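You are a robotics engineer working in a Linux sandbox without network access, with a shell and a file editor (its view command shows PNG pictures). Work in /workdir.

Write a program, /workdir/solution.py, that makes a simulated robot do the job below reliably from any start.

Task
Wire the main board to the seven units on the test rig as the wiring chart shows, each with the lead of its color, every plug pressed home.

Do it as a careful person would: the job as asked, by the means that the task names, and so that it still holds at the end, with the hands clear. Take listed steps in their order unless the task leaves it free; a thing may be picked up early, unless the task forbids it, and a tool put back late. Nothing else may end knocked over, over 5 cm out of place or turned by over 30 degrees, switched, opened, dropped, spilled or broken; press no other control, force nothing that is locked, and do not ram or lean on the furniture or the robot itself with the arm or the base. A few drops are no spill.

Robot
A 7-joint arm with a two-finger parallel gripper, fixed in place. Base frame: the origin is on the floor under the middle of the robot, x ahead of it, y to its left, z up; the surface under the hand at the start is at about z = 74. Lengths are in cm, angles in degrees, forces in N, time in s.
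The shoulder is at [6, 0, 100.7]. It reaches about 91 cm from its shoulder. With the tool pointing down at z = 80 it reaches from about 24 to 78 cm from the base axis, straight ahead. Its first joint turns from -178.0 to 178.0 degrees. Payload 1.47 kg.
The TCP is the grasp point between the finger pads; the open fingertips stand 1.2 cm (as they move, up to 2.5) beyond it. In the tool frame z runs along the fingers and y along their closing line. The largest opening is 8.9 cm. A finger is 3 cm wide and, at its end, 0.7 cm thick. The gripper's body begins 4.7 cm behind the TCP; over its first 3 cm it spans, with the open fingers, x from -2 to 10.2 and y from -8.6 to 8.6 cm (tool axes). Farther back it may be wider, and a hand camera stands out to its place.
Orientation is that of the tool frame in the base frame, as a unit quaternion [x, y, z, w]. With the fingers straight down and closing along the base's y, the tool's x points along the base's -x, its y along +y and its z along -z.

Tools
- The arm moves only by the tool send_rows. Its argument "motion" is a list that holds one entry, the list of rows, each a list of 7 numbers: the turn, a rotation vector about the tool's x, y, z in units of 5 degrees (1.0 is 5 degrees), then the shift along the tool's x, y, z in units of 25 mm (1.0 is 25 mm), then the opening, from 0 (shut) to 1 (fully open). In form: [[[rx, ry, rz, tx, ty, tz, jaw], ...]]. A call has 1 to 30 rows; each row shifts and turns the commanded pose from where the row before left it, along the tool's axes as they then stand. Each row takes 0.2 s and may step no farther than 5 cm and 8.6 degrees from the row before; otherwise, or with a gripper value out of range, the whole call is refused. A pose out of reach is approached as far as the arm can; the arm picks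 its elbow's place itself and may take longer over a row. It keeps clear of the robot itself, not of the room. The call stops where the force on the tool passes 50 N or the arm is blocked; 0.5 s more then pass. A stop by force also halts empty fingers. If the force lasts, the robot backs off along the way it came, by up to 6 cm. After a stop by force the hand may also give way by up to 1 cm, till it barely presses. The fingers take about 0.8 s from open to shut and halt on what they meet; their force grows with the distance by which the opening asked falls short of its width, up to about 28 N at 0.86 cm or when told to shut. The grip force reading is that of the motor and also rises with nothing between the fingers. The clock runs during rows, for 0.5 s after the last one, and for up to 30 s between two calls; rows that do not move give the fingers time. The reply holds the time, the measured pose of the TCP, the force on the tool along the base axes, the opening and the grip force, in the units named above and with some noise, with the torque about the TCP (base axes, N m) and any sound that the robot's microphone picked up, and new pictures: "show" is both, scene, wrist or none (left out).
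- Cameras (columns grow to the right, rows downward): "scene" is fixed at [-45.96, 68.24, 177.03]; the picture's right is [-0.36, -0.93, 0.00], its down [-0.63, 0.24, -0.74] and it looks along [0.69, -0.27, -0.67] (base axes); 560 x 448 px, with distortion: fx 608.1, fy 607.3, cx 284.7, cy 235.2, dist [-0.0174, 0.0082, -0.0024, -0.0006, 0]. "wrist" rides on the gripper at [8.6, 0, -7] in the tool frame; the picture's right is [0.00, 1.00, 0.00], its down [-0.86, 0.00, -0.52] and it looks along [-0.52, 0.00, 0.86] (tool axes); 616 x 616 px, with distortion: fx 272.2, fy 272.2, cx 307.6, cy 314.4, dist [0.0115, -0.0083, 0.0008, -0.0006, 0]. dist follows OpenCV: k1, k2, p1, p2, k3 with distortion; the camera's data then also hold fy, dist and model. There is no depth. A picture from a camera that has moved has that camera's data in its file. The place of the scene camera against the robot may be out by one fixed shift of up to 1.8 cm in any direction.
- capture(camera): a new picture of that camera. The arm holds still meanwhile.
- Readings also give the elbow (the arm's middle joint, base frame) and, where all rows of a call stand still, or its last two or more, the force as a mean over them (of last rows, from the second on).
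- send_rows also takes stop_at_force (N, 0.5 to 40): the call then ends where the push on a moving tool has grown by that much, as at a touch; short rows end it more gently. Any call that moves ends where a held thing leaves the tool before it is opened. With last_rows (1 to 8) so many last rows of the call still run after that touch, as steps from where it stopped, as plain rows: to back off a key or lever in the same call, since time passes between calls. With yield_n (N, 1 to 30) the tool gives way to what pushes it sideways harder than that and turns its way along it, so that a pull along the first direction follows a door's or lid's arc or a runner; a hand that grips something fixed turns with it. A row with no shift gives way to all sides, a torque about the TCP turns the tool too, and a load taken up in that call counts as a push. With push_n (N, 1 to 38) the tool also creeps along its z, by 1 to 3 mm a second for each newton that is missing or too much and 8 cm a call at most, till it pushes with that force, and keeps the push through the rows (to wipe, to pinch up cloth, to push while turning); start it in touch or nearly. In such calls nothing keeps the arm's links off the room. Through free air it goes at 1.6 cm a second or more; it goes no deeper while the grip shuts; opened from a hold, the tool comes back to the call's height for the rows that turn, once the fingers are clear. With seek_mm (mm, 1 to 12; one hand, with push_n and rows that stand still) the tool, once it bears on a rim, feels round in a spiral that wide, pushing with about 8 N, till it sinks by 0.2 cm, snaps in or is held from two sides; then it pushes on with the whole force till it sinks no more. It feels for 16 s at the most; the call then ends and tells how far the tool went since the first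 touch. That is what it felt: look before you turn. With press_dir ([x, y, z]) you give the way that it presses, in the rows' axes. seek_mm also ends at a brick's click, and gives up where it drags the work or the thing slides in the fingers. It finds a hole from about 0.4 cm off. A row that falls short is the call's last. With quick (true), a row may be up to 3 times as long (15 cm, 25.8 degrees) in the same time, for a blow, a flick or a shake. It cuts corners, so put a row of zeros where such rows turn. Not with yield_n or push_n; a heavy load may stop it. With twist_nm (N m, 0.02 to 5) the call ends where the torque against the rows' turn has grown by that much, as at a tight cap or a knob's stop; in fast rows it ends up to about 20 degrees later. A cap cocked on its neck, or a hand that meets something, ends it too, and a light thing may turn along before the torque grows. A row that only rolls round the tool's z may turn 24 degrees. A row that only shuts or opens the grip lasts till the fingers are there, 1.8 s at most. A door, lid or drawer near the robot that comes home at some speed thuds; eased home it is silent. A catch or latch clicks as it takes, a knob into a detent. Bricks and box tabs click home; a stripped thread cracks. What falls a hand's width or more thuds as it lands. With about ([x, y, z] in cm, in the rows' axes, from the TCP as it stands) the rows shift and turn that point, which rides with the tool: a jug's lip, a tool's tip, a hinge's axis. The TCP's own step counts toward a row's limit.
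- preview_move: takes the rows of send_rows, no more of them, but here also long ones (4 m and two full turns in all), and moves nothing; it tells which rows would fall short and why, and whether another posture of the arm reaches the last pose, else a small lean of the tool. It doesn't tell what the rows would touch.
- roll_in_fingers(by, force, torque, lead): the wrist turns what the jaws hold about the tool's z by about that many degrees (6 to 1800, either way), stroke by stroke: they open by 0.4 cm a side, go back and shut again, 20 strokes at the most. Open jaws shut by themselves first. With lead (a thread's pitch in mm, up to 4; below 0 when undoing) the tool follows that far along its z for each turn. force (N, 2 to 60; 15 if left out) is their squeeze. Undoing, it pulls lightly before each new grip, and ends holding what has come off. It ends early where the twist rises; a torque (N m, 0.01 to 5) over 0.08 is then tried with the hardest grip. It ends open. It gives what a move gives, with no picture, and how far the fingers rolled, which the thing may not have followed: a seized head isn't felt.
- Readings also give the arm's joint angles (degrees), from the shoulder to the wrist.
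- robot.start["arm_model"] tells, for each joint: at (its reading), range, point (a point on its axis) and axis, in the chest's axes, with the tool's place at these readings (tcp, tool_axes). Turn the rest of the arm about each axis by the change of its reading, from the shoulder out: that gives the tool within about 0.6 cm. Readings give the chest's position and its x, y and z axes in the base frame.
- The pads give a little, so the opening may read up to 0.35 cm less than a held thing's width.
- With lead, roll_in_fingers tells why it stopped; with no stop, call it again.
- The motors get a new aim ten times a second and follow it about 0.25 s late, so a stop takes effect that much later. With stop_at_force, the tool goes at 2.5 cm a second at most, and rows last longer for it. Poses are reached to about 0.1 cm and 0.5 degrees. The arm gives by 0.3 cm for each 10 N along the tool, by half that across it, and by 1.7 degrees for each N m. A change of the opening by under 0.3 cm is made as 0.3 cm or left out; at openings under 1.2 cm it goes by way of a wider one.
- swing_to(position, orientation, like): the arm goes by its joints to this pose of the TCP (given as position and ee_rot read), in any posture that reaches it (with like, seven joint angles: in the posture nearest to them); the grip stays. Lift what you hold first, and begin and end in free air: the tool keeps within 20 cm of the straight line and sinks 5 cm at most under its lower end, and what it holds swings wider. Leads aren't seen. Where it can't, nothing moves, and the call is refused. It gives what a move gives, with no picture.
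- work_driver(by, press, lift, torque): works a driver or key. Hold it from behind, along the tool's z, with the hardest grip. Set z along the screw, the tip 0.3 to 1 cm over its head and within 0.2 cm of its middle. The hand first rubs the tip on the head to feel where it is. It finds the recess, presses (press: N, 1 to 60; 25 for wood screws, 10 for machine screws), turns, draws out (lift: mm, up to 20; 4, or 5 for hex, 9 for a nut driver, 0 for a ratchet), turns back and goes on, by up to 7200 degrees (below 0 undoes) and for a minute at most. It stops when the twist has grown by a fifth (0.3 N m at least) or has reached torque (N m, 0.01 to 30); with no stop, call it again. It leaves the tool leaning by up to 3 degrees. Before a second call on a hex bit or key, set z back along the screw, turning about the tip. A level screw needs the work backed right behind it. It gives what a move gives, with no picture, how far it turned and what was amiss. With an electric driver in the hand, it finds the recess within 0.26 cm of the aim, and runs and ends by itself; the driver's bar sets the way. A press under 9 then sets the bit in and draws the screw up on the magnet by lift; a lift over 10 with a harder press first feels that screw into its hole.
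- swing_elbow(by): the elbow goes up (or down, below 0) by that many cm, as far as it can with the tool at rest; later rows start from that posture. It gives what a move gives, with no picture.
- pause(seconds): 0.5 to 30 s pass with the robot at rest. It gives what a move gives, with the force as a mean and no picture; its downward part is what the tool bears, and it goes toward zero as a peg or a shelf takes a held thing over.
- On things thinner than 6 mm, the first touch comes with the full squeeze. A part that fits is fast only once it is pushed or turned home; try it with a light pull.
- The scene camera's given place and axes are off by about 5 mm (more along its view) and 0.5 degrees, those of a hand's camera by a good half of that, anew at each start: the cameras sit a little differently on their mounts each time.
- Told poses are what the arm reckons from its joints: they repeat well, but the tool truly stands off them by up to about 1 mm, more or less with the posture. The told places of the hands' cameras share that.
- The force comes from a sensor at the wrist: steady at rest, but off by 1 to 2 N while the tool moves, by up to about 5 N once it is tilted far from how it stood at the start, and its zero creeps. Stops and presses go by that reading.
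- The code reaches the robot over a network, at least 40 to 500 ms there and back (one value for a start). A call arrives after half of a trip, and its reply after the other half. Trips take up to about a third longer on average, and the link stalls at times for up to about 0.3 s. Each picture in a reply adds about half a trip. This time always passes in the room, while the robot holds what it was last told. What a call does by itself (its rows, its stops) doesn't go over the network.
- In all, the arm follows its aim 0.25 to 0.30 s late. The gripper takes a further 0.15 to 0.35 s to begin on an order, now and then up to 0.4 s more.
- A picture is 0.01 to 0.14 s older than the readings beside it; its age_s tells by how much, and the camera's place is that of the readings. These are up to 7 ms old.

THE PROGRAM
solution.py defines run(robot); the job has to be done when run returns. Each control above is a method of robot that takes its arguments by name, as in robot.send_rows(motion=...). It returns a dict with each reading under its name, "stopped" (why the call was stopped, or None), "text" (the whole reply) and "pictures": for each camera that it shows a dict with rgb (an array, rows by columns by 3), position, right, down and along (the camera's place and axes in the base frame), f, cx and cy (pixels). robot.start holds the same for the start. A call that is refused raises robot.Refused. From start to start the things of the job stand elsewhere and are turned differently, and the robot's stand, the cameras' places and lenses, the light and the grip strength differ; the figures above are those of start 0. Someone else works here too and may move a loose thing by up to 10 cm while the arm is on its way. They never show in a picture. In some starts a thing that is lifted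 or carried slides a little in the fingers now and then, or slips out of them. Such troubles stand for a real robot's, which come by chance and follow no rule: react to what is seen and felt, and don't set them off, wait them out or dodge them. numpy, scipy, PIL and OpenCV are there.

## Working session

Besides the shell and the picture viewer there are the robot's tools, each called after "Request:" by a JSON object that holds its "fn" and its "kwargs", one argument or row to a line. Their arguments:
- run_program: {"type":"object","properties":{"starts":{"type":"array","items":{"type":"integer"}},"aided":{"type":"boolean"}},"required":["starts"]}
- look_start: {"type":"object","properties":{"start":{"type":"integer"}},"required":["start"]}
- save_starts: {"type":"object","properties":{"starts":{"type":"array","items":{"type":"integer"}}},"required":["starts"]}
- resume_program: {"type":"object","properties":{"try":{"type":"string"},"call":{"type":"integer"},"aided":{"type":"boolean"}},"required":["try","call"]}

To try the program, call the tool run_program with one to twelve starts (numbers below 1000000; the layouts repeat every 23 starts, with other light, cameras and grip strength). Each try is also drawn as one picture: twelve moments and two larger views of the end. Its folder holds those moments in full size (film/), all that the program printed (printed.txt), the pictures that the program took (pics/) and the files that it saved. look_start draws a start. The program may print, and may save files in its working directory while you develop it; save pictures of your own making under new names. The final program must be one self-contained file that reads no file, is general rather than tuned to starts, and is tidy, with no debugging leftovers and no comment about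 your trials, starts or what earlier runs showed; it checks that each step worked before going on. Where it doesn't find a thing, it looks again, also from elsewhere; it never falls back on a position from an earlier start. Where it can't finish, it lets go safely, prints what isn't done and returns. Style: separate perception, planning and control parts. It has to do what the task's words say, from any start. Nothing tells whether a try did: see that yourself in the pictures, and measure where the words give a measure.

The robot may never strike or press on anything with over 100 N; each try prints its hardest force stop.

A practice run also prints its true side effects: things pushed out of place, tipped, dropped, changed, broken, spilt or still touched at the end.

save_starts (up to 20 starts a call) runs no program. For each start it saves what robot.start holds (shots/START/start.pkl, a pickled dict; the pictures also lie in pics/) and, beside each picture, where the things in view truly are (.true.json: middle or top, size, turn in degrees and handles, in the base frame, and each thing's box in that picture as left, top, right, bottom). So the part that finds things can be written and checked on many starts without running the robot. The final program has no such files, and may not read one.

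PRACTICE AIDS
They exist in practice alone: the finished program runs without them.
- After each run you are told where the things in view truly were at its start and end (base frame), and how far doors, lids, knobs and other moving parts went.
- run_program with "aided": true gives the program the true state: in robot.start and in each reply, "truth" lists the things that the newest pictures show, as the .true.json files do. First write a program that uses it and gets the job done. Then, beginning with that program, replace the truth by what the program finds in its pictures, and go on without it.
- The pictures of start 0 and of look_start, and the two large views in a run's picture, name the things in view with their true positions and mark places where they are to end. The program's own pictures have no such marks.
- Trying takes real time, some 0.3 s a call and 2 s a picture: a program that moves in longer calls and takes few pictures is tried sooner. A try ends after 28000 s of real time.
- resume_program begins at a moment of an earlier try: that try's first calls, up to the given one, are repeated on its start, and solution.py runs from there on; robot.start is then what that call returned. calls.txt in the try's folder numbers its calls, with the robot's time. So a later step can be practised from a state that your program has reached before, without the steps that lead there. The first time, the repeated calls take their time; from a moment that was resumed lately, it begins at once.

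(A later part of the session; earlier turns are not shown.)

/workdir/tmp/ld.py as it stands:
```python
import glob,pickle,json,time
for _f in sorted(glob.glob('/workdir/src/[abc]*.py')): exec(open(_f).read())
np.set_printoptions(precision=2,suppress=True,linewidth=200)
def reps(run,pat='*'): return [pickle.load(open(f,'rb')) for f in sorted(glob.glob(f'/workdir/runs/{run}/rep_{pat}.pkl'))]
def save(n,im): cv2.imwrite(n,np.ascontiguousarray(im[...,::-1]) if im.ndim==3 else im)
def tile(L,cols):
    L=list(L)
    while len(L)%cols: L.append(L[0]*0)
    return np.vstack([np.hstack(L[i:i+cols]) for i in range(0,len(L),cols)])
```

```bash
cd /workdir; cut -c1-200 runs/013_start0/log.txt
```

```text
[10 17s] rig [52.16 25.22 74.05] -45.1 mount [ 0.08 -0.12 -0.54] [-0.01 -0.08 -0.03] grip None b1 r0 p4f y3 w2f g6f o5 
[15 27s] scan (36, 6) red:(32,12c) purple:(37,11)(35,-17)b0.1 yellow:(29,-6c)(30,22c)b0.4
[17 30s] REFUSED swing_to it found no way there; nothing moved [ 18. -36.  57. 142.  25.  30.  14.]
[18 30s] REFUSED swing_to it found no way there; nothing moved [  7. -48.  64. 140.  45.  38.  -1.]
[21 33s] scan (-36, 6) blue:(-41,-4)(-40,24)b0.8 white:(-29,-18)(-29,11) green:(-46,22)(-50,-7) orange:(-31,-10c)
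[21 33s] == connect_board purple
[26 42s]   inspect purple [36.5 11.2  0.6] [87. -0.  0.] h 0.0 | err [ 0.   -0.1  -0.01] dpitch 0
[34 53s]   grasped lean 68 w 1.8 open 3.4 tipx -0.49 width 1.8 N 28.3 | err [-0.   -0.08 -0.01] dpitch 0
[38 63s]   carried side 180 w 1.8 | err [ 0.03 -0.09  0.03] dpitch -1
[50 82s]    press 0.87/1 0.75/4 0.66/6 0.61/11 0.40/13 0.35/15 -0.02/12snap
[50 82s]   HOME off [ 0.05 -0.03  0.  ]
[52 86s] == connect_unit purple
[58 95s]   inspect purple [  6.5 -15.9   0.8] [-107.    8.    6.] h 0.0 | err [-0.02  0.07  0.11] dpitch 2
[64 104s]   grasped lean 67 w 1.8 open 3.4 tipx -0.34 width 1.85 N 27.7 | err [-0.2   0.04  0.14] dpitch -6
[67 111s]   carried side 0 w 1.85 | err [-0.2   0.02  0.24] dpitch -8
[80 132s]    press 0.91/1 0.84/3 0.74/6 0.71/10 0.70/13 0.69/15 0.43/15 0.01/14snap
[80 132s]   HOME off [ 0.25 -0.   -0.01]
[84 139s] scan (36, 6) red:(32,12c)(20,-14c)b0.1 yellow:(29,-6c)(30,22c)b0.5
[84 139s] == connect_board white
[90 150s]   inspect white [-28.8 -17.7   0.6] [-89.  -0.   0.] h 0.0 | err [ 0.    0.06 -0.03] dpitch 0
[92 154s] REFUSED swing_to it found no way there; nothing moved [ -6. -34.  72.  52.   9. 102. -10.]
[92 154s] SETBACK approach the arm finds no grip on the white plug w 3.41 q [  32.   42.   58.   78.  -26.  116. -128.]
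[95 157s] REFUSED swing_to it found no way there; nothing moved [  7. -48.  64. 140.  45.  38.  -1.]
[96 157s] REFUSED swing_to it found no way there; nothing moved [ 18. -36.  57. 142.  25.  30.  14.]
[99 162s] scan (-36, 6) blue:(-41,-4)(-40,24) white:(-29,11)(-29,-18) green:(-46,22)(-50,-7) orange:(-31,-10c)
[99 162s] == connect_board white
[101 165s] scan (-36, 6) blue:(-41,-4)(-40,24)b0.4 white:(-29,11) green:(-46,22)(-50,-7) orange:(-31,-10c)
[103 169s] scan (0, -10) red:(20,-14c)(32,12c)b0.1 yellow:(30,-6c)(31,22c)b0.5 white:(-29,11)(-29,-17)
[109 180s]   inspect white [-29.2  10.9   0.6] [90. -0.  0.] h 0.0 | err [ 0.   -0.03 -0.  ] dpitch 0
[118 196s]   grasped lean 68 w 1.8 open 3.4 tipx -0.46 width 1.8 N 28.0 | err [-0.   0.1 -0. ] dpitch 0
[122 205s]   carried side 0 w 1.8 | err [-0.04  0.01 -0.05] dpitch -2
[134 225s]    press 0.83/1 0.73/4 0.63/7 0.58/11 0.43/12 0.39/14 -0.06/11snap
[134 225s]   HOME off [0.04 0.03 0.05]
[136 228s] == connect_unit white
[141 237s]   inspect white [ -9.  -14.4   1.1] [-89.   9. -28.] h 0.0 | err [-0.22 -0.05  0.01] dpitch 8
[151 256s] SETBACK grasp the fingers did not close squarely on the white plug w 0.0 q [ 54.  54. -33.  87.  25. 107. 151.]
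[153 260s] == connect_unit white
[158 266s]   inspect white [-10.5 -16.8   0.6] [-118.   -0.    0.] h 0.0 | err [ 0.1   0.07 -0.02] dpitch 4
[167 286s]   grasped lean 55 w 1.8 open 3.4 tipx -0.35 width 1.8 N 28.0 | err [-0.    0.08  0.03] dpitch 0
[170 292s]   carried side 180 w 1.8 | err [-0.01 -0.03  0.06] dpitch -1
[183 313s]    press 0.96/1 0.82/4 0.74/6 0.70/10 0.54/11 0.47/15 0.41/17 0.03/14snap
[183 313s]   HOME off [-0.02  0.02 -0.06]
[187 321s] scan (-36, 6) blue:(-41,-4)(-40,24) green:(-45,22)(-50,-7)
[187 321s] == connect_board green
[192 329s]   inspect green [-45.6  21.4   0.6] [82. -0.  0.] h 0.0 
[200 341s]   grasped lean 68 w 1.8 open 3.4 tipx -0.51 width 1.8 N 27.9 
[204 351s]   carried side 0 w 1.8 
[216 370s]    press 0.78/1 0.68/4 0.59/7 0.48/10 0.40/12 0.34/15 -0.06/12snap
[216 370s]   HOME off [-0.02 -0.03  0.05]
[218 374s] == connect_unit green
[224 384s]   inspect green [-10.8 -11.    1.2] [-120.   24.   13.] h 0.0 
[230 392s]   grasped lean 62 w 1.8 open 3.4 tipx -0.81 width 1.85 N 28.0 
[230 392s] SETBACK carry the arm finds no way on with the plug w 1.85 q [  -8.   53.   54.  100.  -27.   88. -127.]
[232 395s] == connect_unit green
[237 402s]   inspect green [-10.9 -11.6   0.9] [-122.   -0.   85.] h 0.0 
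[247 421s] SETBACK grasp the fingers did not close squarely on the green plug w 1.8 q [-102.  -72.  109.   91.   57.  117.  154.]
[249 425s] == start_over green
[255 435s] == lay_out green
[256 437s]   >  heard pop F [-0.3, -0.1, -0.2] w 1.8
[259 445s]   carried side 180 w 1.8 
[264 457s] scan (0, -10) red:(21,-15)(32,12c)b0.2 yellow:(30,-6)(31,22)b0.5 green:(15,-11)(-13,-14)
[266 462s] scan (-36, 6) blue:(-41,-4)(-40,24) orange:(-31,-10)b4.8
[266 462s] == connect_board green
[270 469s]   inspect green [ 15.3 -11.3   0.6] [ 4. -0.  0.] h 0.0 
[276 478s]   grasped lean 68 w 1.8 open 3.4 tipx -0.37 width 1.8 N 28.2 
[279 485s]   carried side 0 w 1.8 
[291 504s]    press 0.74/1 0.59/4 0.53/6 0.40/9 0.34/12 0.24/16 -0.13/11snap
[291 504s]   HOME off [0.03 0.03 0.12]
[293 508s] == connect_unit green
[304 525s]   inspect green [ -7.7 -11.6   1.5] [-45.  35. 105.] h 0.0 
[312 541s]   grasped lean 68 w 1.2 open 2.8 tipx -1.15 width 1.2 N 27.7 
[315 546s]   carried side -90 w 1.2 
[326 564s]    press 0.87/-0 0.83/3 0.82/7 0.82/10 0.81/13 0.80/16
[343 590s]    press 0.87/-0 0.76/3 0.72/5 0.63/7 0.53/8 0.49/10 0.40/13 0.29/15 0.27/18 0.25/23 0.23/25 0.20/27 0.18/30 0.06/32
[347 596s]    holds True
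[347 596s]   HOME off [-0.29  0.01 -0.08]
[349 600s] == connect_board blue
[355 612s]   inspect blue [-41.3  -4.3   0.7] [-93.  -0.   0.] h 0.0 | err [0.   0.05 0.11] dpitch 0
[361 620s]   grasped lean 0 w 1.4 open 3.0 tipx -0.50 width 1.39 N 27.9 | err [0.   0.08 0.13] dpitch 0
[361 620s] == lay_out blue
[365 629s]   carried side 180 w 1.39 | err [-0.04 -0.04  0.09] dpitch -4
[370 639s] scan (0, -10) blue:(-13,-15) red:(21,-15)(32,12c)b0.3 yellow:(30,-6)(31,22)b0.5
[372 643s] scan (-36, 6) orange:(-40,17)b4.7
[374 645s] scan (-36, 6) orange:(-40,17)b4.7
[374 645s] == connect_board blue
[378 652s]   inspect blue [-12.8 -14.9   0.7] [-168.   -0.    0.] h 0.0 | err [0.1  0.05 0.13] dpitch 0
[384 660s]   grasped lean 68 w 1.4 open 3.0 tipx -0.51 width 1.44 N 27.9 | err [0.2  0.04 0.08] dpitch 0
[387 666s]   carried side 180 w 1.39 | err [0.2  0.01 0.29] dpitch -2
[399 685s]    press 1.22/-0 1.01/3 0.90/5 0.76/7 0.65/11 0.59/14 0.19/11snap
[399 685s]   HOME off [ 0.06 -0.01 -0.2 ]
[401 689s] == connect_unit blue
[417 712s] SETBACK inspect the blue plug was not found w 2.21 q [119.  14. -78. 140. -55.  18. 138.]
[419 716s] == connect_unit blue
[428 728s]   inspect blue [-0.3  3.2  3.2] [ 46.  45. 112.] h 1.6 | err [ 0.26 -0.09 -0.22] dpitch 5
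[437 740s] SETBACK grasp the fingers did not close squarely on the blue plug w 0.91 q [ 25.  21.  -3. 125.  85.  30. -70.]
[439 745s] == start_over blue
[444 754s] == lay_out blue
[445 756s]   >  heard pop F [0.3, 0.6, -0.4] w 1.39
[447 760s]   carried side 180 w 1.39 | err [-0.01 -0.05  0.07] dpitch 0
[450 767s]   >  heard thud, thud F [-0.4, 0.3, 0.7] w 3.0
[452 770s] scan (0, -10) red:(21,-15)(32,12c)b0.3 yellow:(30,-6)(31,22)b0.5
[454 775s] scan (-36, 6) orange:(-40,17)b4.4
[456 780s] scan (36, 6) red:(32,12c)(21,-15)b0.1 yellow:(29,-6)(30,22)b0.6
[458 787s] scan (-48, -8) orange:(-31,-10)(-40,17c)b4.0
[462 796s] scan (48, -8) red:(21,-14)(32,12c) yellow:(29,-6)(30,22)b0.5
[464 803s] scan (-44, 24) orange:(-40,17)(-31,-10)b4.0
[468 809s] scan (44, 24) red:(32,12c)(21,-14) yellow:(30,22)(29,-6)b0.5
[468 809s] SETBACK search the blue lead was not found w 3.0 q [-18.  55.  15.  50.  32.  52. -71.]
[470 813s] == connect_board red
[474 818s]   inspect red [31.9 11.6  0.7] [65. -0.  0.] h 0.0 | err [ 0.   -0.06  0.03] dpitch 2
[483 831s]   grasped lean 69 w 1.4 open 3.0 tipx -0.31 width 1.39 N 28.0 | err [-0.    0.15  0.01] dpitch 1
[487 843s]   carried side 180 w 1.39 | err [0.05 0.   0.09] dpitch -1
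[499 862s]    press 0.92/0 0.76/3 0.66/5 0.60/8 0.47/10 0.40/13 -0.03/10snap
[499 862s]   HOME off [-0.01 -0.03  0.02]
[501 866s] == connect_unit red
[507 876s]   inspect red [  8.5 -11.1   1.1] [-95.  18. 102.] h 0.0 | err [ 0.04 -0.05  0.02] dpitch 2
[516 888s]   grasped lean 59 w 1.4 open 3.0 tipx -0.28 width 1.44 N 27.6 | err [-0.09  0.91  0.14] dpitch -3
[519 894s]   carried side -90 w 1.44 | err [-0.06 -0.09  0.19] dpitch -5
[530 911s]    press 1.10/0 1.05/4 1.04/8 1.03/12 1.01/15 1.00/17
[539 925s]    press 1.06/0 1.02/4 1.01/9 1.00/12 0.98/15 0.97/19
[548 938s]    press 1.10/0 1.00/4 1.00/8 0.97/12 0.95/14 0.93/18
[562 960s]    press 1.15/0 0.96/2 0.95/8 0.93/12 0.90/14 0.88/16 0.87/18 0.84/23 0.80/25 0.77/28 0.75/30
[577 982s]    press 1.02/-0 0.81/0 0.82/6 0.81/10 0.76/13 0.73/16 0.71/19 0.69/21 0.67/23 0.63/27 0.61/29 0.58/31
[595 1010s]    press 1.08/-0 0.82/0 0.62/2 0.61/7 0.60/11 0.50/14 0.45/17 0.44/18 0.41/21 0.38/24 0.37/26 0.30/29 0.09/30 -0.42/26 -0.49/30
[602 1020s]    holds False
[602 1020s] SETBACK press_home the plug did not go home w 1.39 q [-83. -31. 138. 125.  73.  12. 130.]
[607 1032s] == connect_unit red
[615 1044s]   inspect red [ 4.6 -8.4  1. ] [-155.   10.  100.] h 0.0 | err [-0.   -0.01  0.12] dpitch -1
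[615 1044s] SETBACK approach the arm finds no grip on the red plug w 3.0 q [-116.   48.   90.  164. -105.   13.   72.]
[617 1048s] == start_over red
[622 1059s] == lay_out red
[623 1061s]   >  heard pop F [0.2, 0.7, -0.3] w 1.39
[625 1066s]   carried side 180 w 1.39 | err [ 0.13 -0.07  0.12] dpitch 2
[632 1078s] scan (0, -10) red:(9,-13)(-13,-14) yellow:(30,-7)(31,22)
[634 1082s] scan (36, 6) yellow:(29,-7)(31,22)
[634 1082s] == connect_board yellow
[640 1093s]   inspect yellow [29.4 -6.6  0.7] [-92.  -0.   0.] h 0.0 | err [0.   0.04 0.08] dpitch 0
[646 1100s]   grasped lean 0 w 1.4 open 3.0 tipx -0.44 width 1.39 N 28.1 | err [0.   0.09 0.1 ] dpitch 0
[646 1100s] == lay_out yellow
[649 1108s]   carried side 0 w 1.39 | err [ 0.1  -0.02  0.12] dpitch 0
[654 1118s] scan (0, -10) red:(8,-13)(-13,-14)b0.6 yellow:(13,-15)
[657 1123s] scan (-36, 6) orange:(-40,17)b4.5
[659 1128s] scan (36, 6) 
[659 1128s] == connect_board yellow
[665 1136s]   inspect yellow [ 13.2 -15.5   0.7] [11. -0.  0.] h 0.0 | err [ 0.   -0.04  0.01] dpitch 0
[673 1148s]   grasped lean 68 w 1.4 open 3.0 tipx -0.58 width 1.39 N 28.3 | err [0.   0.06 0.01] dpitch 0
[676 1155s]   carried side 0 w 1.39 | err [ 0.04  0.02 -0.01] dpitch -1
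[690 1178s]    press 0.98/1 0.84/3 0.73/6 0.61/8 0.55/12 0.42/13 0.36/16 0.29/19 -0.08/17snap
[690 1178s]   HOME off [-0.02  0.02  0.06]
[692 1181s] == connect_unit yellow
[698 1191s]   inspect yellow [-13.2  -8.7   1.3] [-93.  20. 148.] h 0.0 | err [ 0.06 -0.05 -0.01] dpitch 2
[704 1199s]   grasped lean 56 w 1.4 open 3.0 tipx -0.50 width 1.39 N 27.7 | err [-0.02  0.07  0.02] dpitch 2
[707 1204s]   carried side -90 w 1.39 | err [-0.02 -0.01  0.12] dpitch -3
[721 1226s]    press 1.05/-0 0.91/2 0.80/4 0.71/9 0.55/11 0.50/14 0.47/16 0.40/19 -0.01/14snap
[721 1226s]   HOME off [-0.05  0.03 -0.04]
[723 1230s] == connect_board orange
[728 1239s]   inspect orange [-39.8  16.8   0.7] [110.  -0.   0.] h 0.0 
[736 1251s]   grasped lean 62 w 1.4 open 3.0 tipx -0.50 width 1.39 N 27.9 
[740 1260s]   carried side 0 w 1.39 
[741 1265s]   >  heard pop, pop F [-0.2, 1.7, 1.6] w 1.39
[753 1284s]    press 0.92/0 0.79/2 0.69/4 0.52/7 0.46/9 0.41/12 0.32/15 -0.06/13snap
[753 1284s]   HOME off [ 0.02 -0.03  0.03]
[755 1288s] == connect_unit orange
[774 1321s]   inspect orange [-13.4  -1.    3.3] [180.  40.  96.] h 1.9 
[782 1338s]   grasped lean 68 w 1.4 open 3.0 tipx -0.42 width 1.44 N 27.9 
[785 1343s]   carried side -90 w 1.39 
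[797 1363s]    press 0.81/0 0.81/3 0.80/6 0.79/9 0.79/11 0.78/16 0.77/18
[813 1387s]    press 0.80/-0 0.77/2 0.70/4 0.68/7 0.65/10 0.51/10 0.49/14 0.44/15 0.41/18 0.39/21 0.37/24 0.35/27 0.29/31
[813 1387s] SETBACK press_home the plug did not go home w 1.39 q [ 136.  -84.  -92.  101.  -89.   68. -167.]
[818 1399s] == connect_unit orange
[828 1414s]   inspect orange [-13.4  -1.1   3.5] [-168.   38. -164.] h 2.1 
[837 1431s]   grasped lean 62 w 1.4 open 3.0 tipx -0.47 width 1.44 N 27.6 
[840 1436s]   carried side -90 w 1.44 
[856 1462s]    press 0.99/0 0.83/2 0.79/5 0.76/7 0.74/10 0.51/10 0.44/11 0.40/15 0.35/18 0.31/21 -0.10/19snap
[856 1462s]   HOME off [-0.13  0.02  0.04]
[860 1469s] REFUSED swing_to it found no way there; nothing moved [  7. -48.  64. 140.  45.  38.  -1.]
[861 1469s] REFUSED swing_to it found no way there; nothing moved [ 18. -36.  57. 142.  25.  30.  14.]
[864 1473s] scan (-36, 6) 
[864 1473s] == connect_board red
[868 1480s]   inspect red [-12.9 -13.9   1.2] [-167.   29.   93.] h 0.0 | err [-0.03 -0.05  0.13] dpitch 1
[876 1491s]   grasped lean 68 w 1.4 open 3.0 tipx -0.91 width 1.39 N 28.4 | err [0.05 0.   0.13] dpitch 1
[879 1497s]   carried side 180 w 1.39 | err [ 0.08 -0.04  0.12] dpitch -1
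[892 1518s]    press 1.05/-0 0.93/3 0.76/5 0.73/9 0.54/10 0.47/14 0.23/14 0.07/14snap
[892 1518s]   HOME off [ 0.02 -0.03 -0.07]
[894 1521s] == connect_unit red
[899 1530s]   inspect red [ 1.9 -8.4  0.9] [-169.  -11.   84.] h 0.0 | err [-0.05  0.2   0.14] dpitch 11
[899 1530s] SETBACK approach the arm finds no grip on the red plug w 2.21 q [120.  38. -80. 138.  -2.  40. 136.]
[901 1534s] == connect_unit red
[911 1548s]   inspect red [ 2.  -8.4  0.9] [-170.   -7.   -8.] h 0.0 | err [-0.14 -0.01  0.18] dpitch 7
[911 1548s] SETBACK approach the arm finds no grip on the red plug w 3.41 q [  65.  -43.  -91.  163. -107.    8.   76.]
[913 1553s] == start_over red
[918 1563s] == lay_out red
[919 1565s]   >  heard pop F [0.7, 0.4, -0.5] w 1.39
[921 1570s]   carried side 180 w 1.39 | err [-0.02 -0.    0.13] dpitch -1
[926 1582s] scan (0, -10) red:(9,-13)(-13,-14)
[926 1582s] == connect_board red
[931 1591s]   inspect red [-13.  -14.    1.1] [-175.   24.   95.] h 0.0 | err [-0.06  0.06  0.08] dpitch 1
[940 1607s]   grasped lean 68 w 1.4 open 3.0 tipx -0.94 width 1.39 N 27.9 | err [-0.04  0.02  0.12] dpitch 1
[943 1613s]   carried side 180 w 1.39 | err [ 0.07 -0.03  0.12] dpitch -3
[956 1634s]    press 1.06/0 0.91/3 0.72/6 0.69/8 0.56/11 0.51/15 0.42/19 0.08/14snap
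[956 1634s]   HOME off [-0.02 -0.05 -0.1 ]
[958 1637s] == connect_unit red
[964 1647s]   inspect red [ 2.9 -8.8  0.7] [-174.   -0.    0.] h 0.0 | err [ 0.   -0.03  0.15] dpitch 0
[966 1649s] REFUSED swing_to it found no way there; nothing moved [ 27. -75.   1. 122. -16.  92.  -8.]
[973 1662s]   grasped lean 50 w 1.4 open 3.0 tipx -0.07 width 1.39 N 27.7 | err [ 0.   -0.02  0.21] dpitch 0
[976 1669s]   carried side -90 w 1.39 | err [ 0.14 -0.01  0.25] dpitch -2
[989 1691s]    press 1.00/1 0.82/4 0.76/7 0.60/9 0.52/12 0.47/14 0.42/17 0.03/15snap
[989 1691s]   HOME off [-0.06  0.04 -0.06]
[991 1694s] == connect_board blue
[995 1701s] scan (0, -10) 
[997 1705s] scan (-36, 6) 
[999 1710s] scan (36, 6) 
[1001 1718s] scan (-48, -8) 
[1005 1725s] scan (48, -8) 
[1007 1731s] scan (-44, 24) 
[1011 1737s] scan (44, 24) 
[1011 1737s] SETBACK search the blue lead was not found w 2.21 q [-18.  55.  15.  50.  32.  52. -71.]
[1013 1741s] == connect_board blue
[1015 1745s] scan (0, -10) 
[1017 1750s] scan (-36, 6) 
[1019 1755s] scan (36, 6) 
[1021 1762s] scan (-48, -8) 
[1025 1769s] scan (48, -8) 
[1027 1775s] scan (-44, 24) 
[1031 1782s] scan (44, 24) 
[1031 1782s] SETBACK search the blue lead was not found w 3.41 q [-18.  56.  15.  50.  32.  52. -72.]
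[1033 1786s] == connect_board blue
[1035 1790s] scan (0, -10) 
[1037 1795s] scan (-36, 6) 
[1039 1800s] scan (36, 6) 
[1041 1807s] scan (-48, -8) 
[1045 1815s] scan (48, -8) 
[1047 1822s] scan (-44, 24) 
[1051 1828s] scan (44, 24) 
[1051 1828s] SETBACK search the blue lead was not found w 3.41 q [-18.  56.  16.  50.  32.  52. -71.]
[1053 1832s] == connect_board blue
[1055 1836s] scan (0, -10) 
[1057 1841s] scan (-36, 6) 
[1059 1846s] scan (36, 6) 
[1061 1853s] scan (-48, -8) 
[1065 1862s] scan (48, -8) 
[1067 1868s] scan (-44, 24) 
[1071 1876s] scan (44, 24) 
[1071 1876s] SETBACK search the blue lead was not found w 3.41 q [-17.  56.  13.  49.  34.  53. -72.]
[1073 1879s] == connect_board blue
[1075 1882s] scan (0, -10) 
[1077 1887s] scan (-36, 6) 
[1079 1892s] scan (36, 6) 
[1081 1899s] scan (-48, -8) 
[1085 1906s] scan (48, -8) 
[1087 1912s] scan (-44, 24) 
[1091 1918s] scan (44, 24) 
[1091 1918s] SETBACK search the blue lead was not found w 3.41 q [-18.  55.  16.  51.  32.  52. -72.]
[1093 1921s] == connect_board blue
[1095 1925s] scan (0, -10) 
[1097 1929s] scan (-36, 6) 
[1099 1934s] scan (36, 6) 
[1101 1942s] scan (-48, -8) 
[1105 1950s] scan (48, -8) 
[1107 1957s] scan (-44, 24) 
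[1111 1964s] scan (44, 24) 
[1111 1964s] SETBACK search the blue lead was not found w 3.41 q [-19.  56.  18.  50.  29.  52. -70.]
[1121 1978s] check None
[1121 1978s] end [1, 2, 3, 4, 5, 6, 7, 9, 10, 11, 12, 13] sounds snapsnapsnapsnapsnappopsnapsnappopthud, thudsnappopsnapsnappop, popsnapsnapsnappopsnapsnap cpu 87
```

```bash
cd /workdir; cut -c1-200 runs/013_start3/log.txt
```

```text
[11 16s] rig [ 54.61 -14.    73.99] -90.1 mount [-0.03 -0.06 -0.01] [ 0.13 -0.27  0.02] grip None b1 r0 p4f y3 w2f g6f o5 
[16 25s] scan (36, 6) red:(43,-10)(32,16) purple:(36,-12)(40,16c)b0.8 yellow:(29,-15c)(25,13c)
[20 31s] scan (-36, 6) blue:(-40,-4)(-42,25) white:(-30,10) green:(-36,21) orange:(-31,-17c)(-36,11c)b3.9
[20 31s] == connect_board white
[25 38s]   inspect white [-29.6  10.1   0.6] [107.  -0.   0.] h 0.0 | err [ 0.   -0.04  0.1 ] dpitch 0
[34 51s]   grasped lean 62 w 1.8 open 3.4 tipx -0.46 width 1.81 N 27.7 | err [-0.   -0.02  0.05] dpitch 0
[38 61s]   carried side 0 w 1.81 | err [0.05 0.01 0.05] dpitch -1
[49 78s]    press 0.98/1 0.83/4 0.72/7 0.60/9 0.54/13 0.13/11snap
[49 78s]   HOME off [ 0.02 -0.05 -0.14]
[51 82s] == connect_unit white
[57 92s]   inspect white [-11.1 -13.7   1.1] [ 80. -22. 170.] h 0.0 | err [0.1  0.04 0.14] dpitch 47
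[57 92s] SETBACK approach the arm finds no grip on the white plug w 2.6 q [ 126.  -52. -121.   90.  -26.   98. -111.]
[59 97s] == connect_unit white
[63 101s]   inspect white [-11.  -13.7   1.2] [-100.   23.   13.] h 0.0 | err [-0.21  0.12 -0.06] dpitch 2
[72 116s]   grasped lean 68 w 1.8 open 3.4 tipx -0.59 width 1.92 N 27.9 | err [-0.38  0.18  0.03] dpitch -11
[75 122s]   carried side 180 w 1.84 | err [-0.41  0.03  0.06] dpitch -11
[94 150s]    press 0.95/1 0.81/3 0.78/7 0.76/10 0.73/13 0.67/18 0.64/21 0.62/24 0.58/27 0.16/23 0.11/27 -0.01/29 -0.25/30 -0.34/31
[101 161s]    holds False
[101 161s] SETBACK press_home the plug did not go home w 1.81 q [ 127.  -56. -110.  102.  -74.   78.  -49.]
[106 174s] == start_over white
[111 184s] == lay_out white
[112 186s]   >  heard pop F [0.2, -0.9, -0.7] w 1.81
[115 194s]   carried side 180 w 1.81 | err [-0.04 -0.02  0.04] dpitch -1
[120 204s] scan (0, -10) yellow:(29,-15c)(25,13c) white:(15,-13)(-13,-14)
[123 210s] scan (-36, 6) blue:(-40,-4)(-41,25) green:(-36,21) orange:(-36,11c)(-31,-17)b3.4
[123 210s] == connect_board white
[127 217s]   inspect white [-12.9 -14.1   1. ] [177.  18.   7.] h 0.0 | err [-0.01  0.18  0.02] dpitch 1
[135 228s]   grasped lean 68 w 1.8 open 3.4 tipx -0.68 width 1.81 N 28.4 | err [-0.01  0.25  0.02] dpitch 1
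[139 240s]   carried side 0 w 1.81 | err [-0.03 -0.04 -0.1 ] dpitch -2
[151 259s]    press 0.80/1 0.71/4 0.62/7 0.47/9 0.42/12 0.32/16 -0.04/11snap
[151 259s]   HOME off [ 0.06 -0.05  0.04]
[153 262s] == connect_unit white
[158 270s]   inspect white [-11.3 -11.4   1.6] [-89.  35.  46.] h 0.0 | err [-0.04  0.01 -0.12] dpitch -1
[167 286s]   grasped lean 62 w 1.2 open 2.8 tipx -0.63 width 1.23 N 27.3 | err [-0.18 -0.03 -0.11] dpitch -2
[170 290s]   carried side -90 w 1.23 | err [-0.08  0.01 -0.19] dpitch -2
[180 306s]    press 0.81/1 0.74/6 0.72/9 0.71/14 0.68/18
[188 318s]    press 0.79/0 0.78/5 0.77/9 0.76/13 0.75/18
[198 332s]    press 0.80/1 0.67/3 0.53/6 0.48/8 0.35/10 0.28/13 -0.14/10snap
[198 332s]   HOME off [ 0.11 -0.03  0.11]
[200 335s] == connect_board green
[200 335s] SETBACK connect_board no plug of the green lead can be taken w 1.99 q [-99. -40.  80. 127.  64.  50. 128.]
[205 342s] scan (-36, 6) blue:(-40,-4)(-42,25) green:(-36,21) orange:(-36,11)(-31,-17)b2.8
[205 342s] == connect_board green
[207 345s] scan (-44, 24) blue:(-40,-4)(-42,25) orange:(-36,11)(-31,-17)b2.8
[209 350s] scan (0, -10) yellow:(29,-15)(25,13)
[210 356s]   swing [-51. -66.  50. 128.   4.  59. 107.] off 24.0 None
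[219 368s]   inspect green [-29.8  -6.5   0.6] [-78.  -0.   0.] h 0.0 
[227 382s]   grasped lean 20 w 1.8 open 3.4 tipx -0.45 width 1.81 N 28.3 
[227 382s] == lay_out green
[231 391s]   carried side 180 w 1.81 
[236 400s] REFUSED swing_to it found no way there; nothing moved [-54. -68.   3. 167.  33.  63. -63.]
[238 401s] REFUSED swing_to it found no way there; nothing moved [-72. -70.  14. 165.  46.  73. -74.]
[241 404s] scan (0, -10) yellow:(29,-15)(25,13) green:(-13,-14)(15,-17)
[244 408s] scan (-36, 6) blue:(-40,-4)(-42,25) orange:(-36,11)(-31,-17)b2.6
[244 408s] == connect_board green
[248 415s]   inspect green [-13.1 -14.2   0.9] [179.   1.  92.] h 0.0 
[254 422s] SETBACK grasp the fingers did not close squarely on the green plug w 1.84 q [  89.  -55. -126.  130.   10.   59. -131.]
[256 426s] == connect_board green
[258 429s] scan (0, -10) yellow:(29,-15)(25,13) green:(-13,-14)(15,-17)
[263 436s]   inspect green [-13.1 -14.3   1. ] [179.   1.  96.] h 0.0 
[271 446s] SETBACK grasp the fingers did not close squarely on the green plug w 1.84 q [  88.  -57. -124.  129.    7.   60. -124.]
[273 450s] == connect_board green
[275 453s] scan (0, -10) yellow:(29,-15)(25,13) green:(-13,-14)(15,-17)
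[281 462s]   inspect green [-13.  -14.4   1. ] [-180.    1.   99.] h 0.0 
[288 472s] SETBACK grasp the green plug is not where it was w 2.79 q [  -6.    1.   -5.  154.   40.   31. -133.]
[290 476s] == connect_board yellow
[294 482s]   inspect yellow [25.1 13.2  0.7] [98. -0.  0.] h 0.0 | err [0.   0.02 0.15] dpitch 0
[300 490s]   grasped lean 50 w 1.4 open 3.0 tipx -0.12 width 1.41 N 27.6 | err [0.   0.03 0.15] dpitch 0
[304 500s]   carried side 0 w 1.41 | err [-0.    0.05  0.26] dpitch -1
[318 521s]    press 1.04/1 0.95/5 0.91/8 0.82/11 0.77/15 0.77/19 0.72/23 0.70/27 0.67/32
[331 540s]    press 1.11/0 0.95/4 0.82/5 0.76/9 0.68/13 0.66/17 0.63/21 0.61/25 0.59/28 0.57/34
[331 540s] SETBACK press_home the plug did not go home w 1.41 q [-53.  36.  26. 100.  18.  66.  50.]
[339 559s] scan (36, 6) red:(32,16)(44,-10) purple:(36,-12)(40,16c)b0.6 yellow:(25,13)(29,-15)
[339 559s] == connect_board yellow
[341 560s] scan (36, 6) red:(32,16)(43,-10) purple:(36,-12)(40,16c)b1.0 yellow:(25,13)
[343 564s] scan (0, -10) yellow:(28,-15)(25,13) green:(-13,-14)(15,-17)
[349 575s]   inspect yellow [ 27.9 -14.8   0.7] [-97.  -0.   0.] h 0.0 | err [ 0.    0.06 -0.11] dpitch 0
[355 582s]   grasped lean 20 w 1.4 open 3.0 tipx -0.52 width 1.41 N 27.4 | err [-0.   -0.05 -0.11] dpitch 0
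[355 582s] == lay_out yellow
[359 591s]   carried side 0 w 1.41 | err [-0.03  0.01 -0.05] dpitch 0
[364 601s] scan (0, -10) yellow:(13,-14)(-15,-14) green:(16,-17)
[366 604s] scan (36, 6) red:(32,16) purple:(36,-12)(40,16c)b1.0
[366 604s] == connect_board yellow
[370 611s]   inspect yellow [ 13.  -14.1   0.9] [ 0. 10. -3.] h 0.0 | err [-0.02 -0.09  0.03] dpitch 3
[376 618s]   grasped lean 68 w 1.4 open 3.0 tipx -0.68 width 1.41 N 27.7 | err [-0.03 -0.21 -0.  ] dpitch 3
[379 625s]   carried side 0 w 1.41 | err [ 0.06  0.03 -0.07] dpitch 0
[391 643s]    press 0.90/0 0.86/2 0.65/5 0.58/9 0.46/10 0.32/14 -0.06/12snap
[391 643s]   HOME off [ 0.04 -0.06  0.06]
[393 647s] == connect_unit yellow
[399 656s]   inspect yellow [-15.   -8.6   1. ] [-60.  15.  94.] h 0.0 | err [-0.06 -0.04 -0.07] dpitch 0
[405 666s]   grasped lean 62 w 1.4 open 2.3 tipx -0.46 width 1.41 N 27.7 | err [ 0.02 -0.03 -0.14] dpitch 0
[408 670s]   carried side -90 w 1.41 | err [ 0.01  0.06 -0.12] dpitch 0
[421 690s]    press 0.89/0 0.72/3 0.59/5 0.55/7 0.40/9 0.34/12 0.27/14 -0.12/11snap
[421 690s]   HOME off [ 0.01 -0.    0.12]
[423 694s] == connect_board blue
[429 704s]   inspect blue [-41.4  24.7   0.7] [94. -0.  0.] h 0.0 | err [ 0.   -0.09  0.11] dpitch 0
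[437 716s]   grasped lean 68 w 1.4 open 3.0 tipx -0.60 width 1.41 N 28.1 | err [ 0.   -0.06  0.05] dpitch 0
[441 725s]   carried side 180 w 1.44 | err [0.1  0.01 0.  ] dpitch -2
[453 743s]    press 0.89/1 0.75/4 0.64/6 0.51/8 0.45/12 0.37/15 -0.01/14snap
[453 743s]   HOME off [-0.02  0.05 -0.02]
[455 747s] == connect_unit blue
[460 755s]   inspect blue [  3.5 -15.2   1. ] [-79.   8.  82.] h 0.0 | err [-0.11 -0.06  0.01] dpitch 6
[467 764s]   grasped lean 60 w 1.4 open 3.0 tipx -0.24 width 1.41 N 27.5 | err [ 0.03  0.1  -0.16] dpitch 6
[470 769s]   carried side -90 w 1.41 | err [ 0.12  0.03 -0.04] dpitch -4
[482 788s]    press 0.94/0 0.73/2 0.65/5 0.50/7 0.40/11 0.35/14 -0.07/9snap
[482 788s]   HOME off [-0.06  0.01  0.05]
[488 796s] scan (-36, 6) orange:(-36,11)(-31,-17)b1.4
[488 796s] == connect_board red
[488 796s] SETBACK connect_board no plug of the red lead can be taken w 2.2 q [ 48. -22. -13. 143. -42.  37.  64.]
[492 804s] scan (36, 6) red:(32,16) purple:(36,-12)(40,16)b0.1
[492 804s] == connect_board purple
[496 810s]   inspect purple [39.7 16.2  0.6] [85. -0.  0.] h 0.0 | err [ 0.   -0.01  0.07] dpitch 0
[504 821s]   grasped lean 68 w 1.8 open 3.4 tipx -0.48 width 1.81 N 27.7 | err [-0.    0.07  0.06] dpitch 0
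[508 830s]   carried side 180 w 1.81 | err [ 0.09  0.09 -0.02] dpitch -1
[520 849s]    press 0.88/2 0.78/4 0.68/7 0.51/10 0.43/13 0.38/15 0.02/12snap
[520 849s]   HOME off [ 0.03  0.09 -0.05]
[522 852s] == connect_unit purple
[527 860s]   inspect purple [ 10.2 -14.1   1.2] [-85.  22. 168.] h 0.0 | err [ 0.03 -0.05 -0.11] dpitch -2
[533 867s]   grasped lean 68 w 1.8 open 3.4 tipx -0.61 width 1.81 N 27.4 | err [-0.02 -0.05 -0.14] dpitch -2
[536 873s]   carried side 0 w 1.81 | err [-0.06 -0.02  0.  ] dpitch -4
[551 896s]    press 0.84/0 0.68/2 0.58/5 0.50/8 0.39/10 0.35/12 0.29/16 0.06/17 0.06/19 -0.02/21snap
[551 896s]   HOME off [-0.01 -0.11 -0.01]
[555 903s] scan (36, 6) red:(31,14)
[555 903s] == connect_board red
[557 904s] scan (36, 6) red:(31,14) green:(16,-16)
[559 908s] scan (0, -10) green:(-13,-14)(16,-16)
[564 915s]   inspect red [31.4 14.   0.7] [90. -0.  0.] h 0.0 | err [ 0.   -0.01  0.18] dpitch 0
[570 922s]   grasped lean 68 w 1.4 open 3.0 tipx -0.52 width 1.41 N 28.4 | err [-0.   -0.05  0.1 ] dpitch 0
[574 931s]   carried side 180 w 1.41 | err [ 0.08 -0.03  0.1 ] dpitch -1
[586 950s]    press 1.06/0 0.87/3 0.77/5 0.63/8 0.55/12 0.45/14 0.06/11snap
[586 950s]   HOME off [-0.01  0.03 -0.08]
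[588 953s] == connect_unit red
[593 961s]   inspect red [  8.1 -17.2   1. ] [-63.  15.  87.] h 0.0 | err [-0.05  0.02  0.02] dpitch 0
[600 969s]   grasped lean 68 w 1.4 open 3.0 tipx -0.85 width 1.44 N 27.4 | err [-0.23 -0.01  0.  ] dpitch -12
[603 974s]   carried side -90 w 1.41 | err [-0.26  0.07 -0.07] dpitch -14
[618 997s]    press 0.76/-0 0.68/3 0.60/4 0.54/7 0.52/11 0.51/14 0.51/20 0.50/22 0.49/26 0.40/30
[632 1017s]    press 0.78/1 0.67/4 0.62/7 0.62/13 0.57/16 0.51/18 0.46/20 0.40/23 0.35/25 0.30/28 0.28/31
[632 1017s] SETBACK press_home the plug did not go home w 1.41 q [-107.  -52.  108.  121.   77.   43.  137.]
[637 1029s] == connect_unit red
[642 1035s]   inspect red [  7.3 -15.    1.3] [-83.  27.   8.] h 0.0 | err [-0.06 -0.01  0.  ] dpitch 1
[650 1046s]   grasped lean 68 w 1.4 open 3.0 tipx -0.92 width 1.41 N 27.8 | err [-0.12  0.01 -0.11] dpitch 0
[653 1051s]   carried side -90 w 1.41 | err [-0.03  0.12 -0.15] dpitch -1
[666 1071s]    press 0.88/-0 0.72/2 0.58/5 0.52/9 0.38/10 0.30/14 0.25/18 -0.17/13snap
[666 1071s]   HOME off [-0.02 -0.03  0.15]
[671 1080s] scan (36, 6) green:(-13,-14)(16,-16)
[671 1080s] == connect_board orange
[676 1088s]   inspect orange [-31.  -17.    0.7] [-82.  -0.   0.] h 0.0 
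[685 1110s]   grasped lean 50 w 1.4 open 3.0 tipx -0.53 width 1.41 N 28.3 
[689 1119s]   carried side -60 w 1.41 
[701 1138s]    press 0.80/0 0.76/3 0.62/5 0.45/8 0.39/11 0.32/14 -0.08/11snap
[701 1138s]   HOME off [-0.01 -0.05  0.04]
[703 1142s] == connect_unit orange
[708 1150s]   inspect orange [ -1.3 -11.    1.1] [-89.  11. 161.] h 0.0 
[718 1166s]   grasped lean 49 w 1.4 open 3.0 tipx -0.24 width 1.41 N 27.6 
[721 1171s]   carried side -90 w 1.41 
[734 1191s]    press 0.83/0 0.70/3 0.58/5 0.51/7 0.37/10 0.29/12 0.24/15 -0.16/12snap
[734 1191s]   HOME off [-0.04  0.02  0.14]
[739 1198s] scan (-36, 6) 
[739 1198s] == connect_board green
[741 1201s] scan (0, -10) green:(-12,-14)(16,-16)
[746 1209s]   inspect green [-12.3 -13.8   0.9] [-171.   -0.   91.] h 0.0 
[752 1216s] SETBACK grasp the fingers did not close squarely on the green plug w 1.84 q [  90.  -66. -122.  120.   -4.   70. -123.]
[754 1220s] == connect_board green
[756 1223s] scan (0, -10) green:(-12,-14)(16,-16)
[761 1230s]   inspect green [-12.2 -14.    1. ] [-173.    1.   97.] h 0.0 
[768 1239s] SETBACK grasp the fingers did not close squarely on the green plug w 1.81 q [  95.  -57. -127.  121.    6.   68. -124.]
[770 1242s] == connect_board green
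[772 1246s] scan (0, -10) green:(-12,-14)(16,-15)
[777 1254s]   inspect green [ 15.9 -15.5   0.6] [-9. -0.  0.] h 0.0 
[786 1266s]   grasped lean 20 w 1.8 open 3.4 tipx -0.04 width 1.81 N 27.6 
[786 1266s] == lay_out green
[790 1277s]   carried side 180 w 1.81 
[795 1287s] scan (0, -10) green:(-13,-14)(15,-13)
[795 1287s] == connect_board green
[799 1293s]   inspect green [-12.9 -14.1   0.9] [178.   1.  92.] h 0.0 
[807 1304s] SETBACK grasp the fingers did not close squarely on the green plug w 1.81 q [  85.  -60. -123.  130.    4.   59. -125.]
[809 1307s] == connect_board green
[811 1311s] scan (0, -10) green:(-13,-14)(15,-13)
[815 1316s]   inspect green [ 15.2 -12.9   1. ] [ 3.  0. 95.] h 0.0 
[823 1327s] SETBACK grasp the fingers did not close squarely on the green plug w 1.81 q [-121.  -71.  111.  144.  -54.    6.  156.]
[825 1330s] == connect_board green
[828 1334s] scan (0, -10) green:(-13,-14)(15,-13)
[834 1345s]   inspect green [-12.9 -14.2   1.1] [179.   4. 100.] h 0.0 
[839 1350s] SETBACK grasp the green plug is not where it was w 2.79 q [ 79. -16. -94. 156.  -2.  23. -98.]
[850 1364s] REFUSED swing_to it found no way there; nothing moved [ -72.   18.   19.  113. -130.  -57.   64.]
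[855 1370s] check None
[855 1370s] end [0, 1, 2, 3, 4, 6, 7, 8, 9, 10, 11, 12] sounds snappopsnapsnapsnapsnapsnapsnapsnapsnapsnapsnapsnapsnap cpu 58
```

```bash
cd /workdir; ls runs/013_start11 | head -20; ls runs/013_start11/film; cat tmp/t10.py; cat tmp/t20.py | head -40; cat tmp/mont.py
```

```text
calls.txt
film
film.png
log.txt
pics
printed.txt
solution.py
v003.pkl
v005.pkl
v007.pkl
v012.pkl
v016.pkl
v018.pkl
v020.pkl
v022.pkl
v027.pkl
v029.pkl
v034.pkl
v052.pkl
v054.pkl
00_0s.png
01_37s.png
02_73s.png
03_112s.png
04_155s.png
05_219s.png
06_314s.png
07_431s.png
08_591s.png
09_692s.png
10_809s.png
11_919s.png
exec(open('/workdir/tmp/ld.py').read())
W=[('blue',0,0,1),('red',0,1,0),('purple',1,2,4),('yellow',0,3,3),('white',1,4,2),('green',1,5,6),('orange',0,6,5)]
LEADS={c:Lead(c,FLAT_BODY if f else ROUND_BODY,j,7+u) for c,f,j,u in W}
def overlay(view,lead,pose,h=2.9,size=240):
    c=view.project(pose.p); s=view.scale(pose.p)*h; k=size/(2*s)
    M=np.array([[k,0,size/2-k*c[0]],[0,k,size/2-k*c[1]]]); im=cv2.warpAffine(view.rgb,M,(size,size),flags=cv2.INTER_CUBIC)
    C=np.array(list(itertools.product((-1,1),repeat=3))); P=view.project(pose.out(C*lead.body))@M[:,:2].T+M[:,2]
    for i,j in itertools.combinations(range(8),2):
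        if abs(C[i]-C[j]).sum()==2: cv2.line(im,tuple(P[i].round().astype(int).tolist()),tuple(P[j].round().astype(int).tolist()),(0,255,255),1)
    P=view.project(pose.out([[0,0,1.2],[0,0,2.2]]))@M[:,:2].T+M[:,2]; cv2.line(im,*[tuple(p.round().astype(int).tolist()) for p in P],(255,0,255),1)
    return im
def ypr(R):
    z=R[:,2]; y=heading(z); p=-np.degrees(np.arcsin(z[2])); r=heading((plug_axes(y,p).T@R)[:,0]); return np.array([y,p,r]).round(1)
def loadv(run,n):
    d=pickle.load(open(f'/workdir/runs/{run}/v{n:03d}.pkl','rb')); p=d['pic']; p['rgb']=cv2.imdecode(p['rgb'],1)
    v=View(p,d['mount'] and Pose(*d['mount']),d['rig'] and Pose(*d['rig'])); v.truth=d['truth'] or []; v.rig=d['rig'] and Pose(*d['rig']); v.tool=Pose(*d['tool']); return v
def vs(run): return sorted(int(f[-7:-4]) for f in glob.glob(f'/workdir/runs/{run}/v*.pkl'))
def layer_ov(view,lead,pose,size=240):
    import copy; v=copy.copy(view); L=view.layers(lead.colour); v.rgb=(np.dstack([L[...,0],L[...,0],np.maximum(L[...,0],L[...,1])])*255).astype(np.uint8); return overlay(v,lead,pose,size=size)
exec(open('/workdir/tmp/t10.py').read())
import re
def cases(run):
    out=[]
    for l in open(f'/workdir/runs/{run}/log.txt'):
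        m=re.match(r'\[(\d+) \d+s\] inspect (\w+) \[(.*?)\]',l)
        if m:
            n=int(m[1]); V=[k for k in vs(run) if k<=n][-2:]; out.append((run,V,m[2],np.array(m[3].split(),float)))
    return out
def truth_pose(v,colour,near):
    c=[t for t in v.truth if t['name']==colour+' plug' and np.linalg.norm(t['centre']-near)<2]
    return c and c[0]
import sys, cv2, numpy as np
out=sys.argv[1]; cols=int(sys.argv[2]); sc=float(sys.argv[3]); fs=sys.argv[4:]
ims=[cv2.imread(f) for f in fs]
h=max(i.shape[0] for i in ims); w=max(i.shape[1] for i in ims)
L=[]
for f,i in zip(fs,ims):
    c=np.zeros((h,w,3),np.uint8); c[:i.shape[0],:i.shape[1]]=i
    c=cv2.resize(c,None,fx=sc,fy=sc,interpolation=cv2.INTER_CUBIC if sc>1 else cv2.INTER_AREA)
    cv2.putText(c,f.split('/')[-1][:-4],(3,14),0,0.45,(0,255,255),1); L.append(c)
while len(L)%cols: L.append(L[0]*0)
cv2.imwrite(out,np.vstack([np.hstack(L[i:i+cols]) for i in range(0,len(L),cols)]))
```

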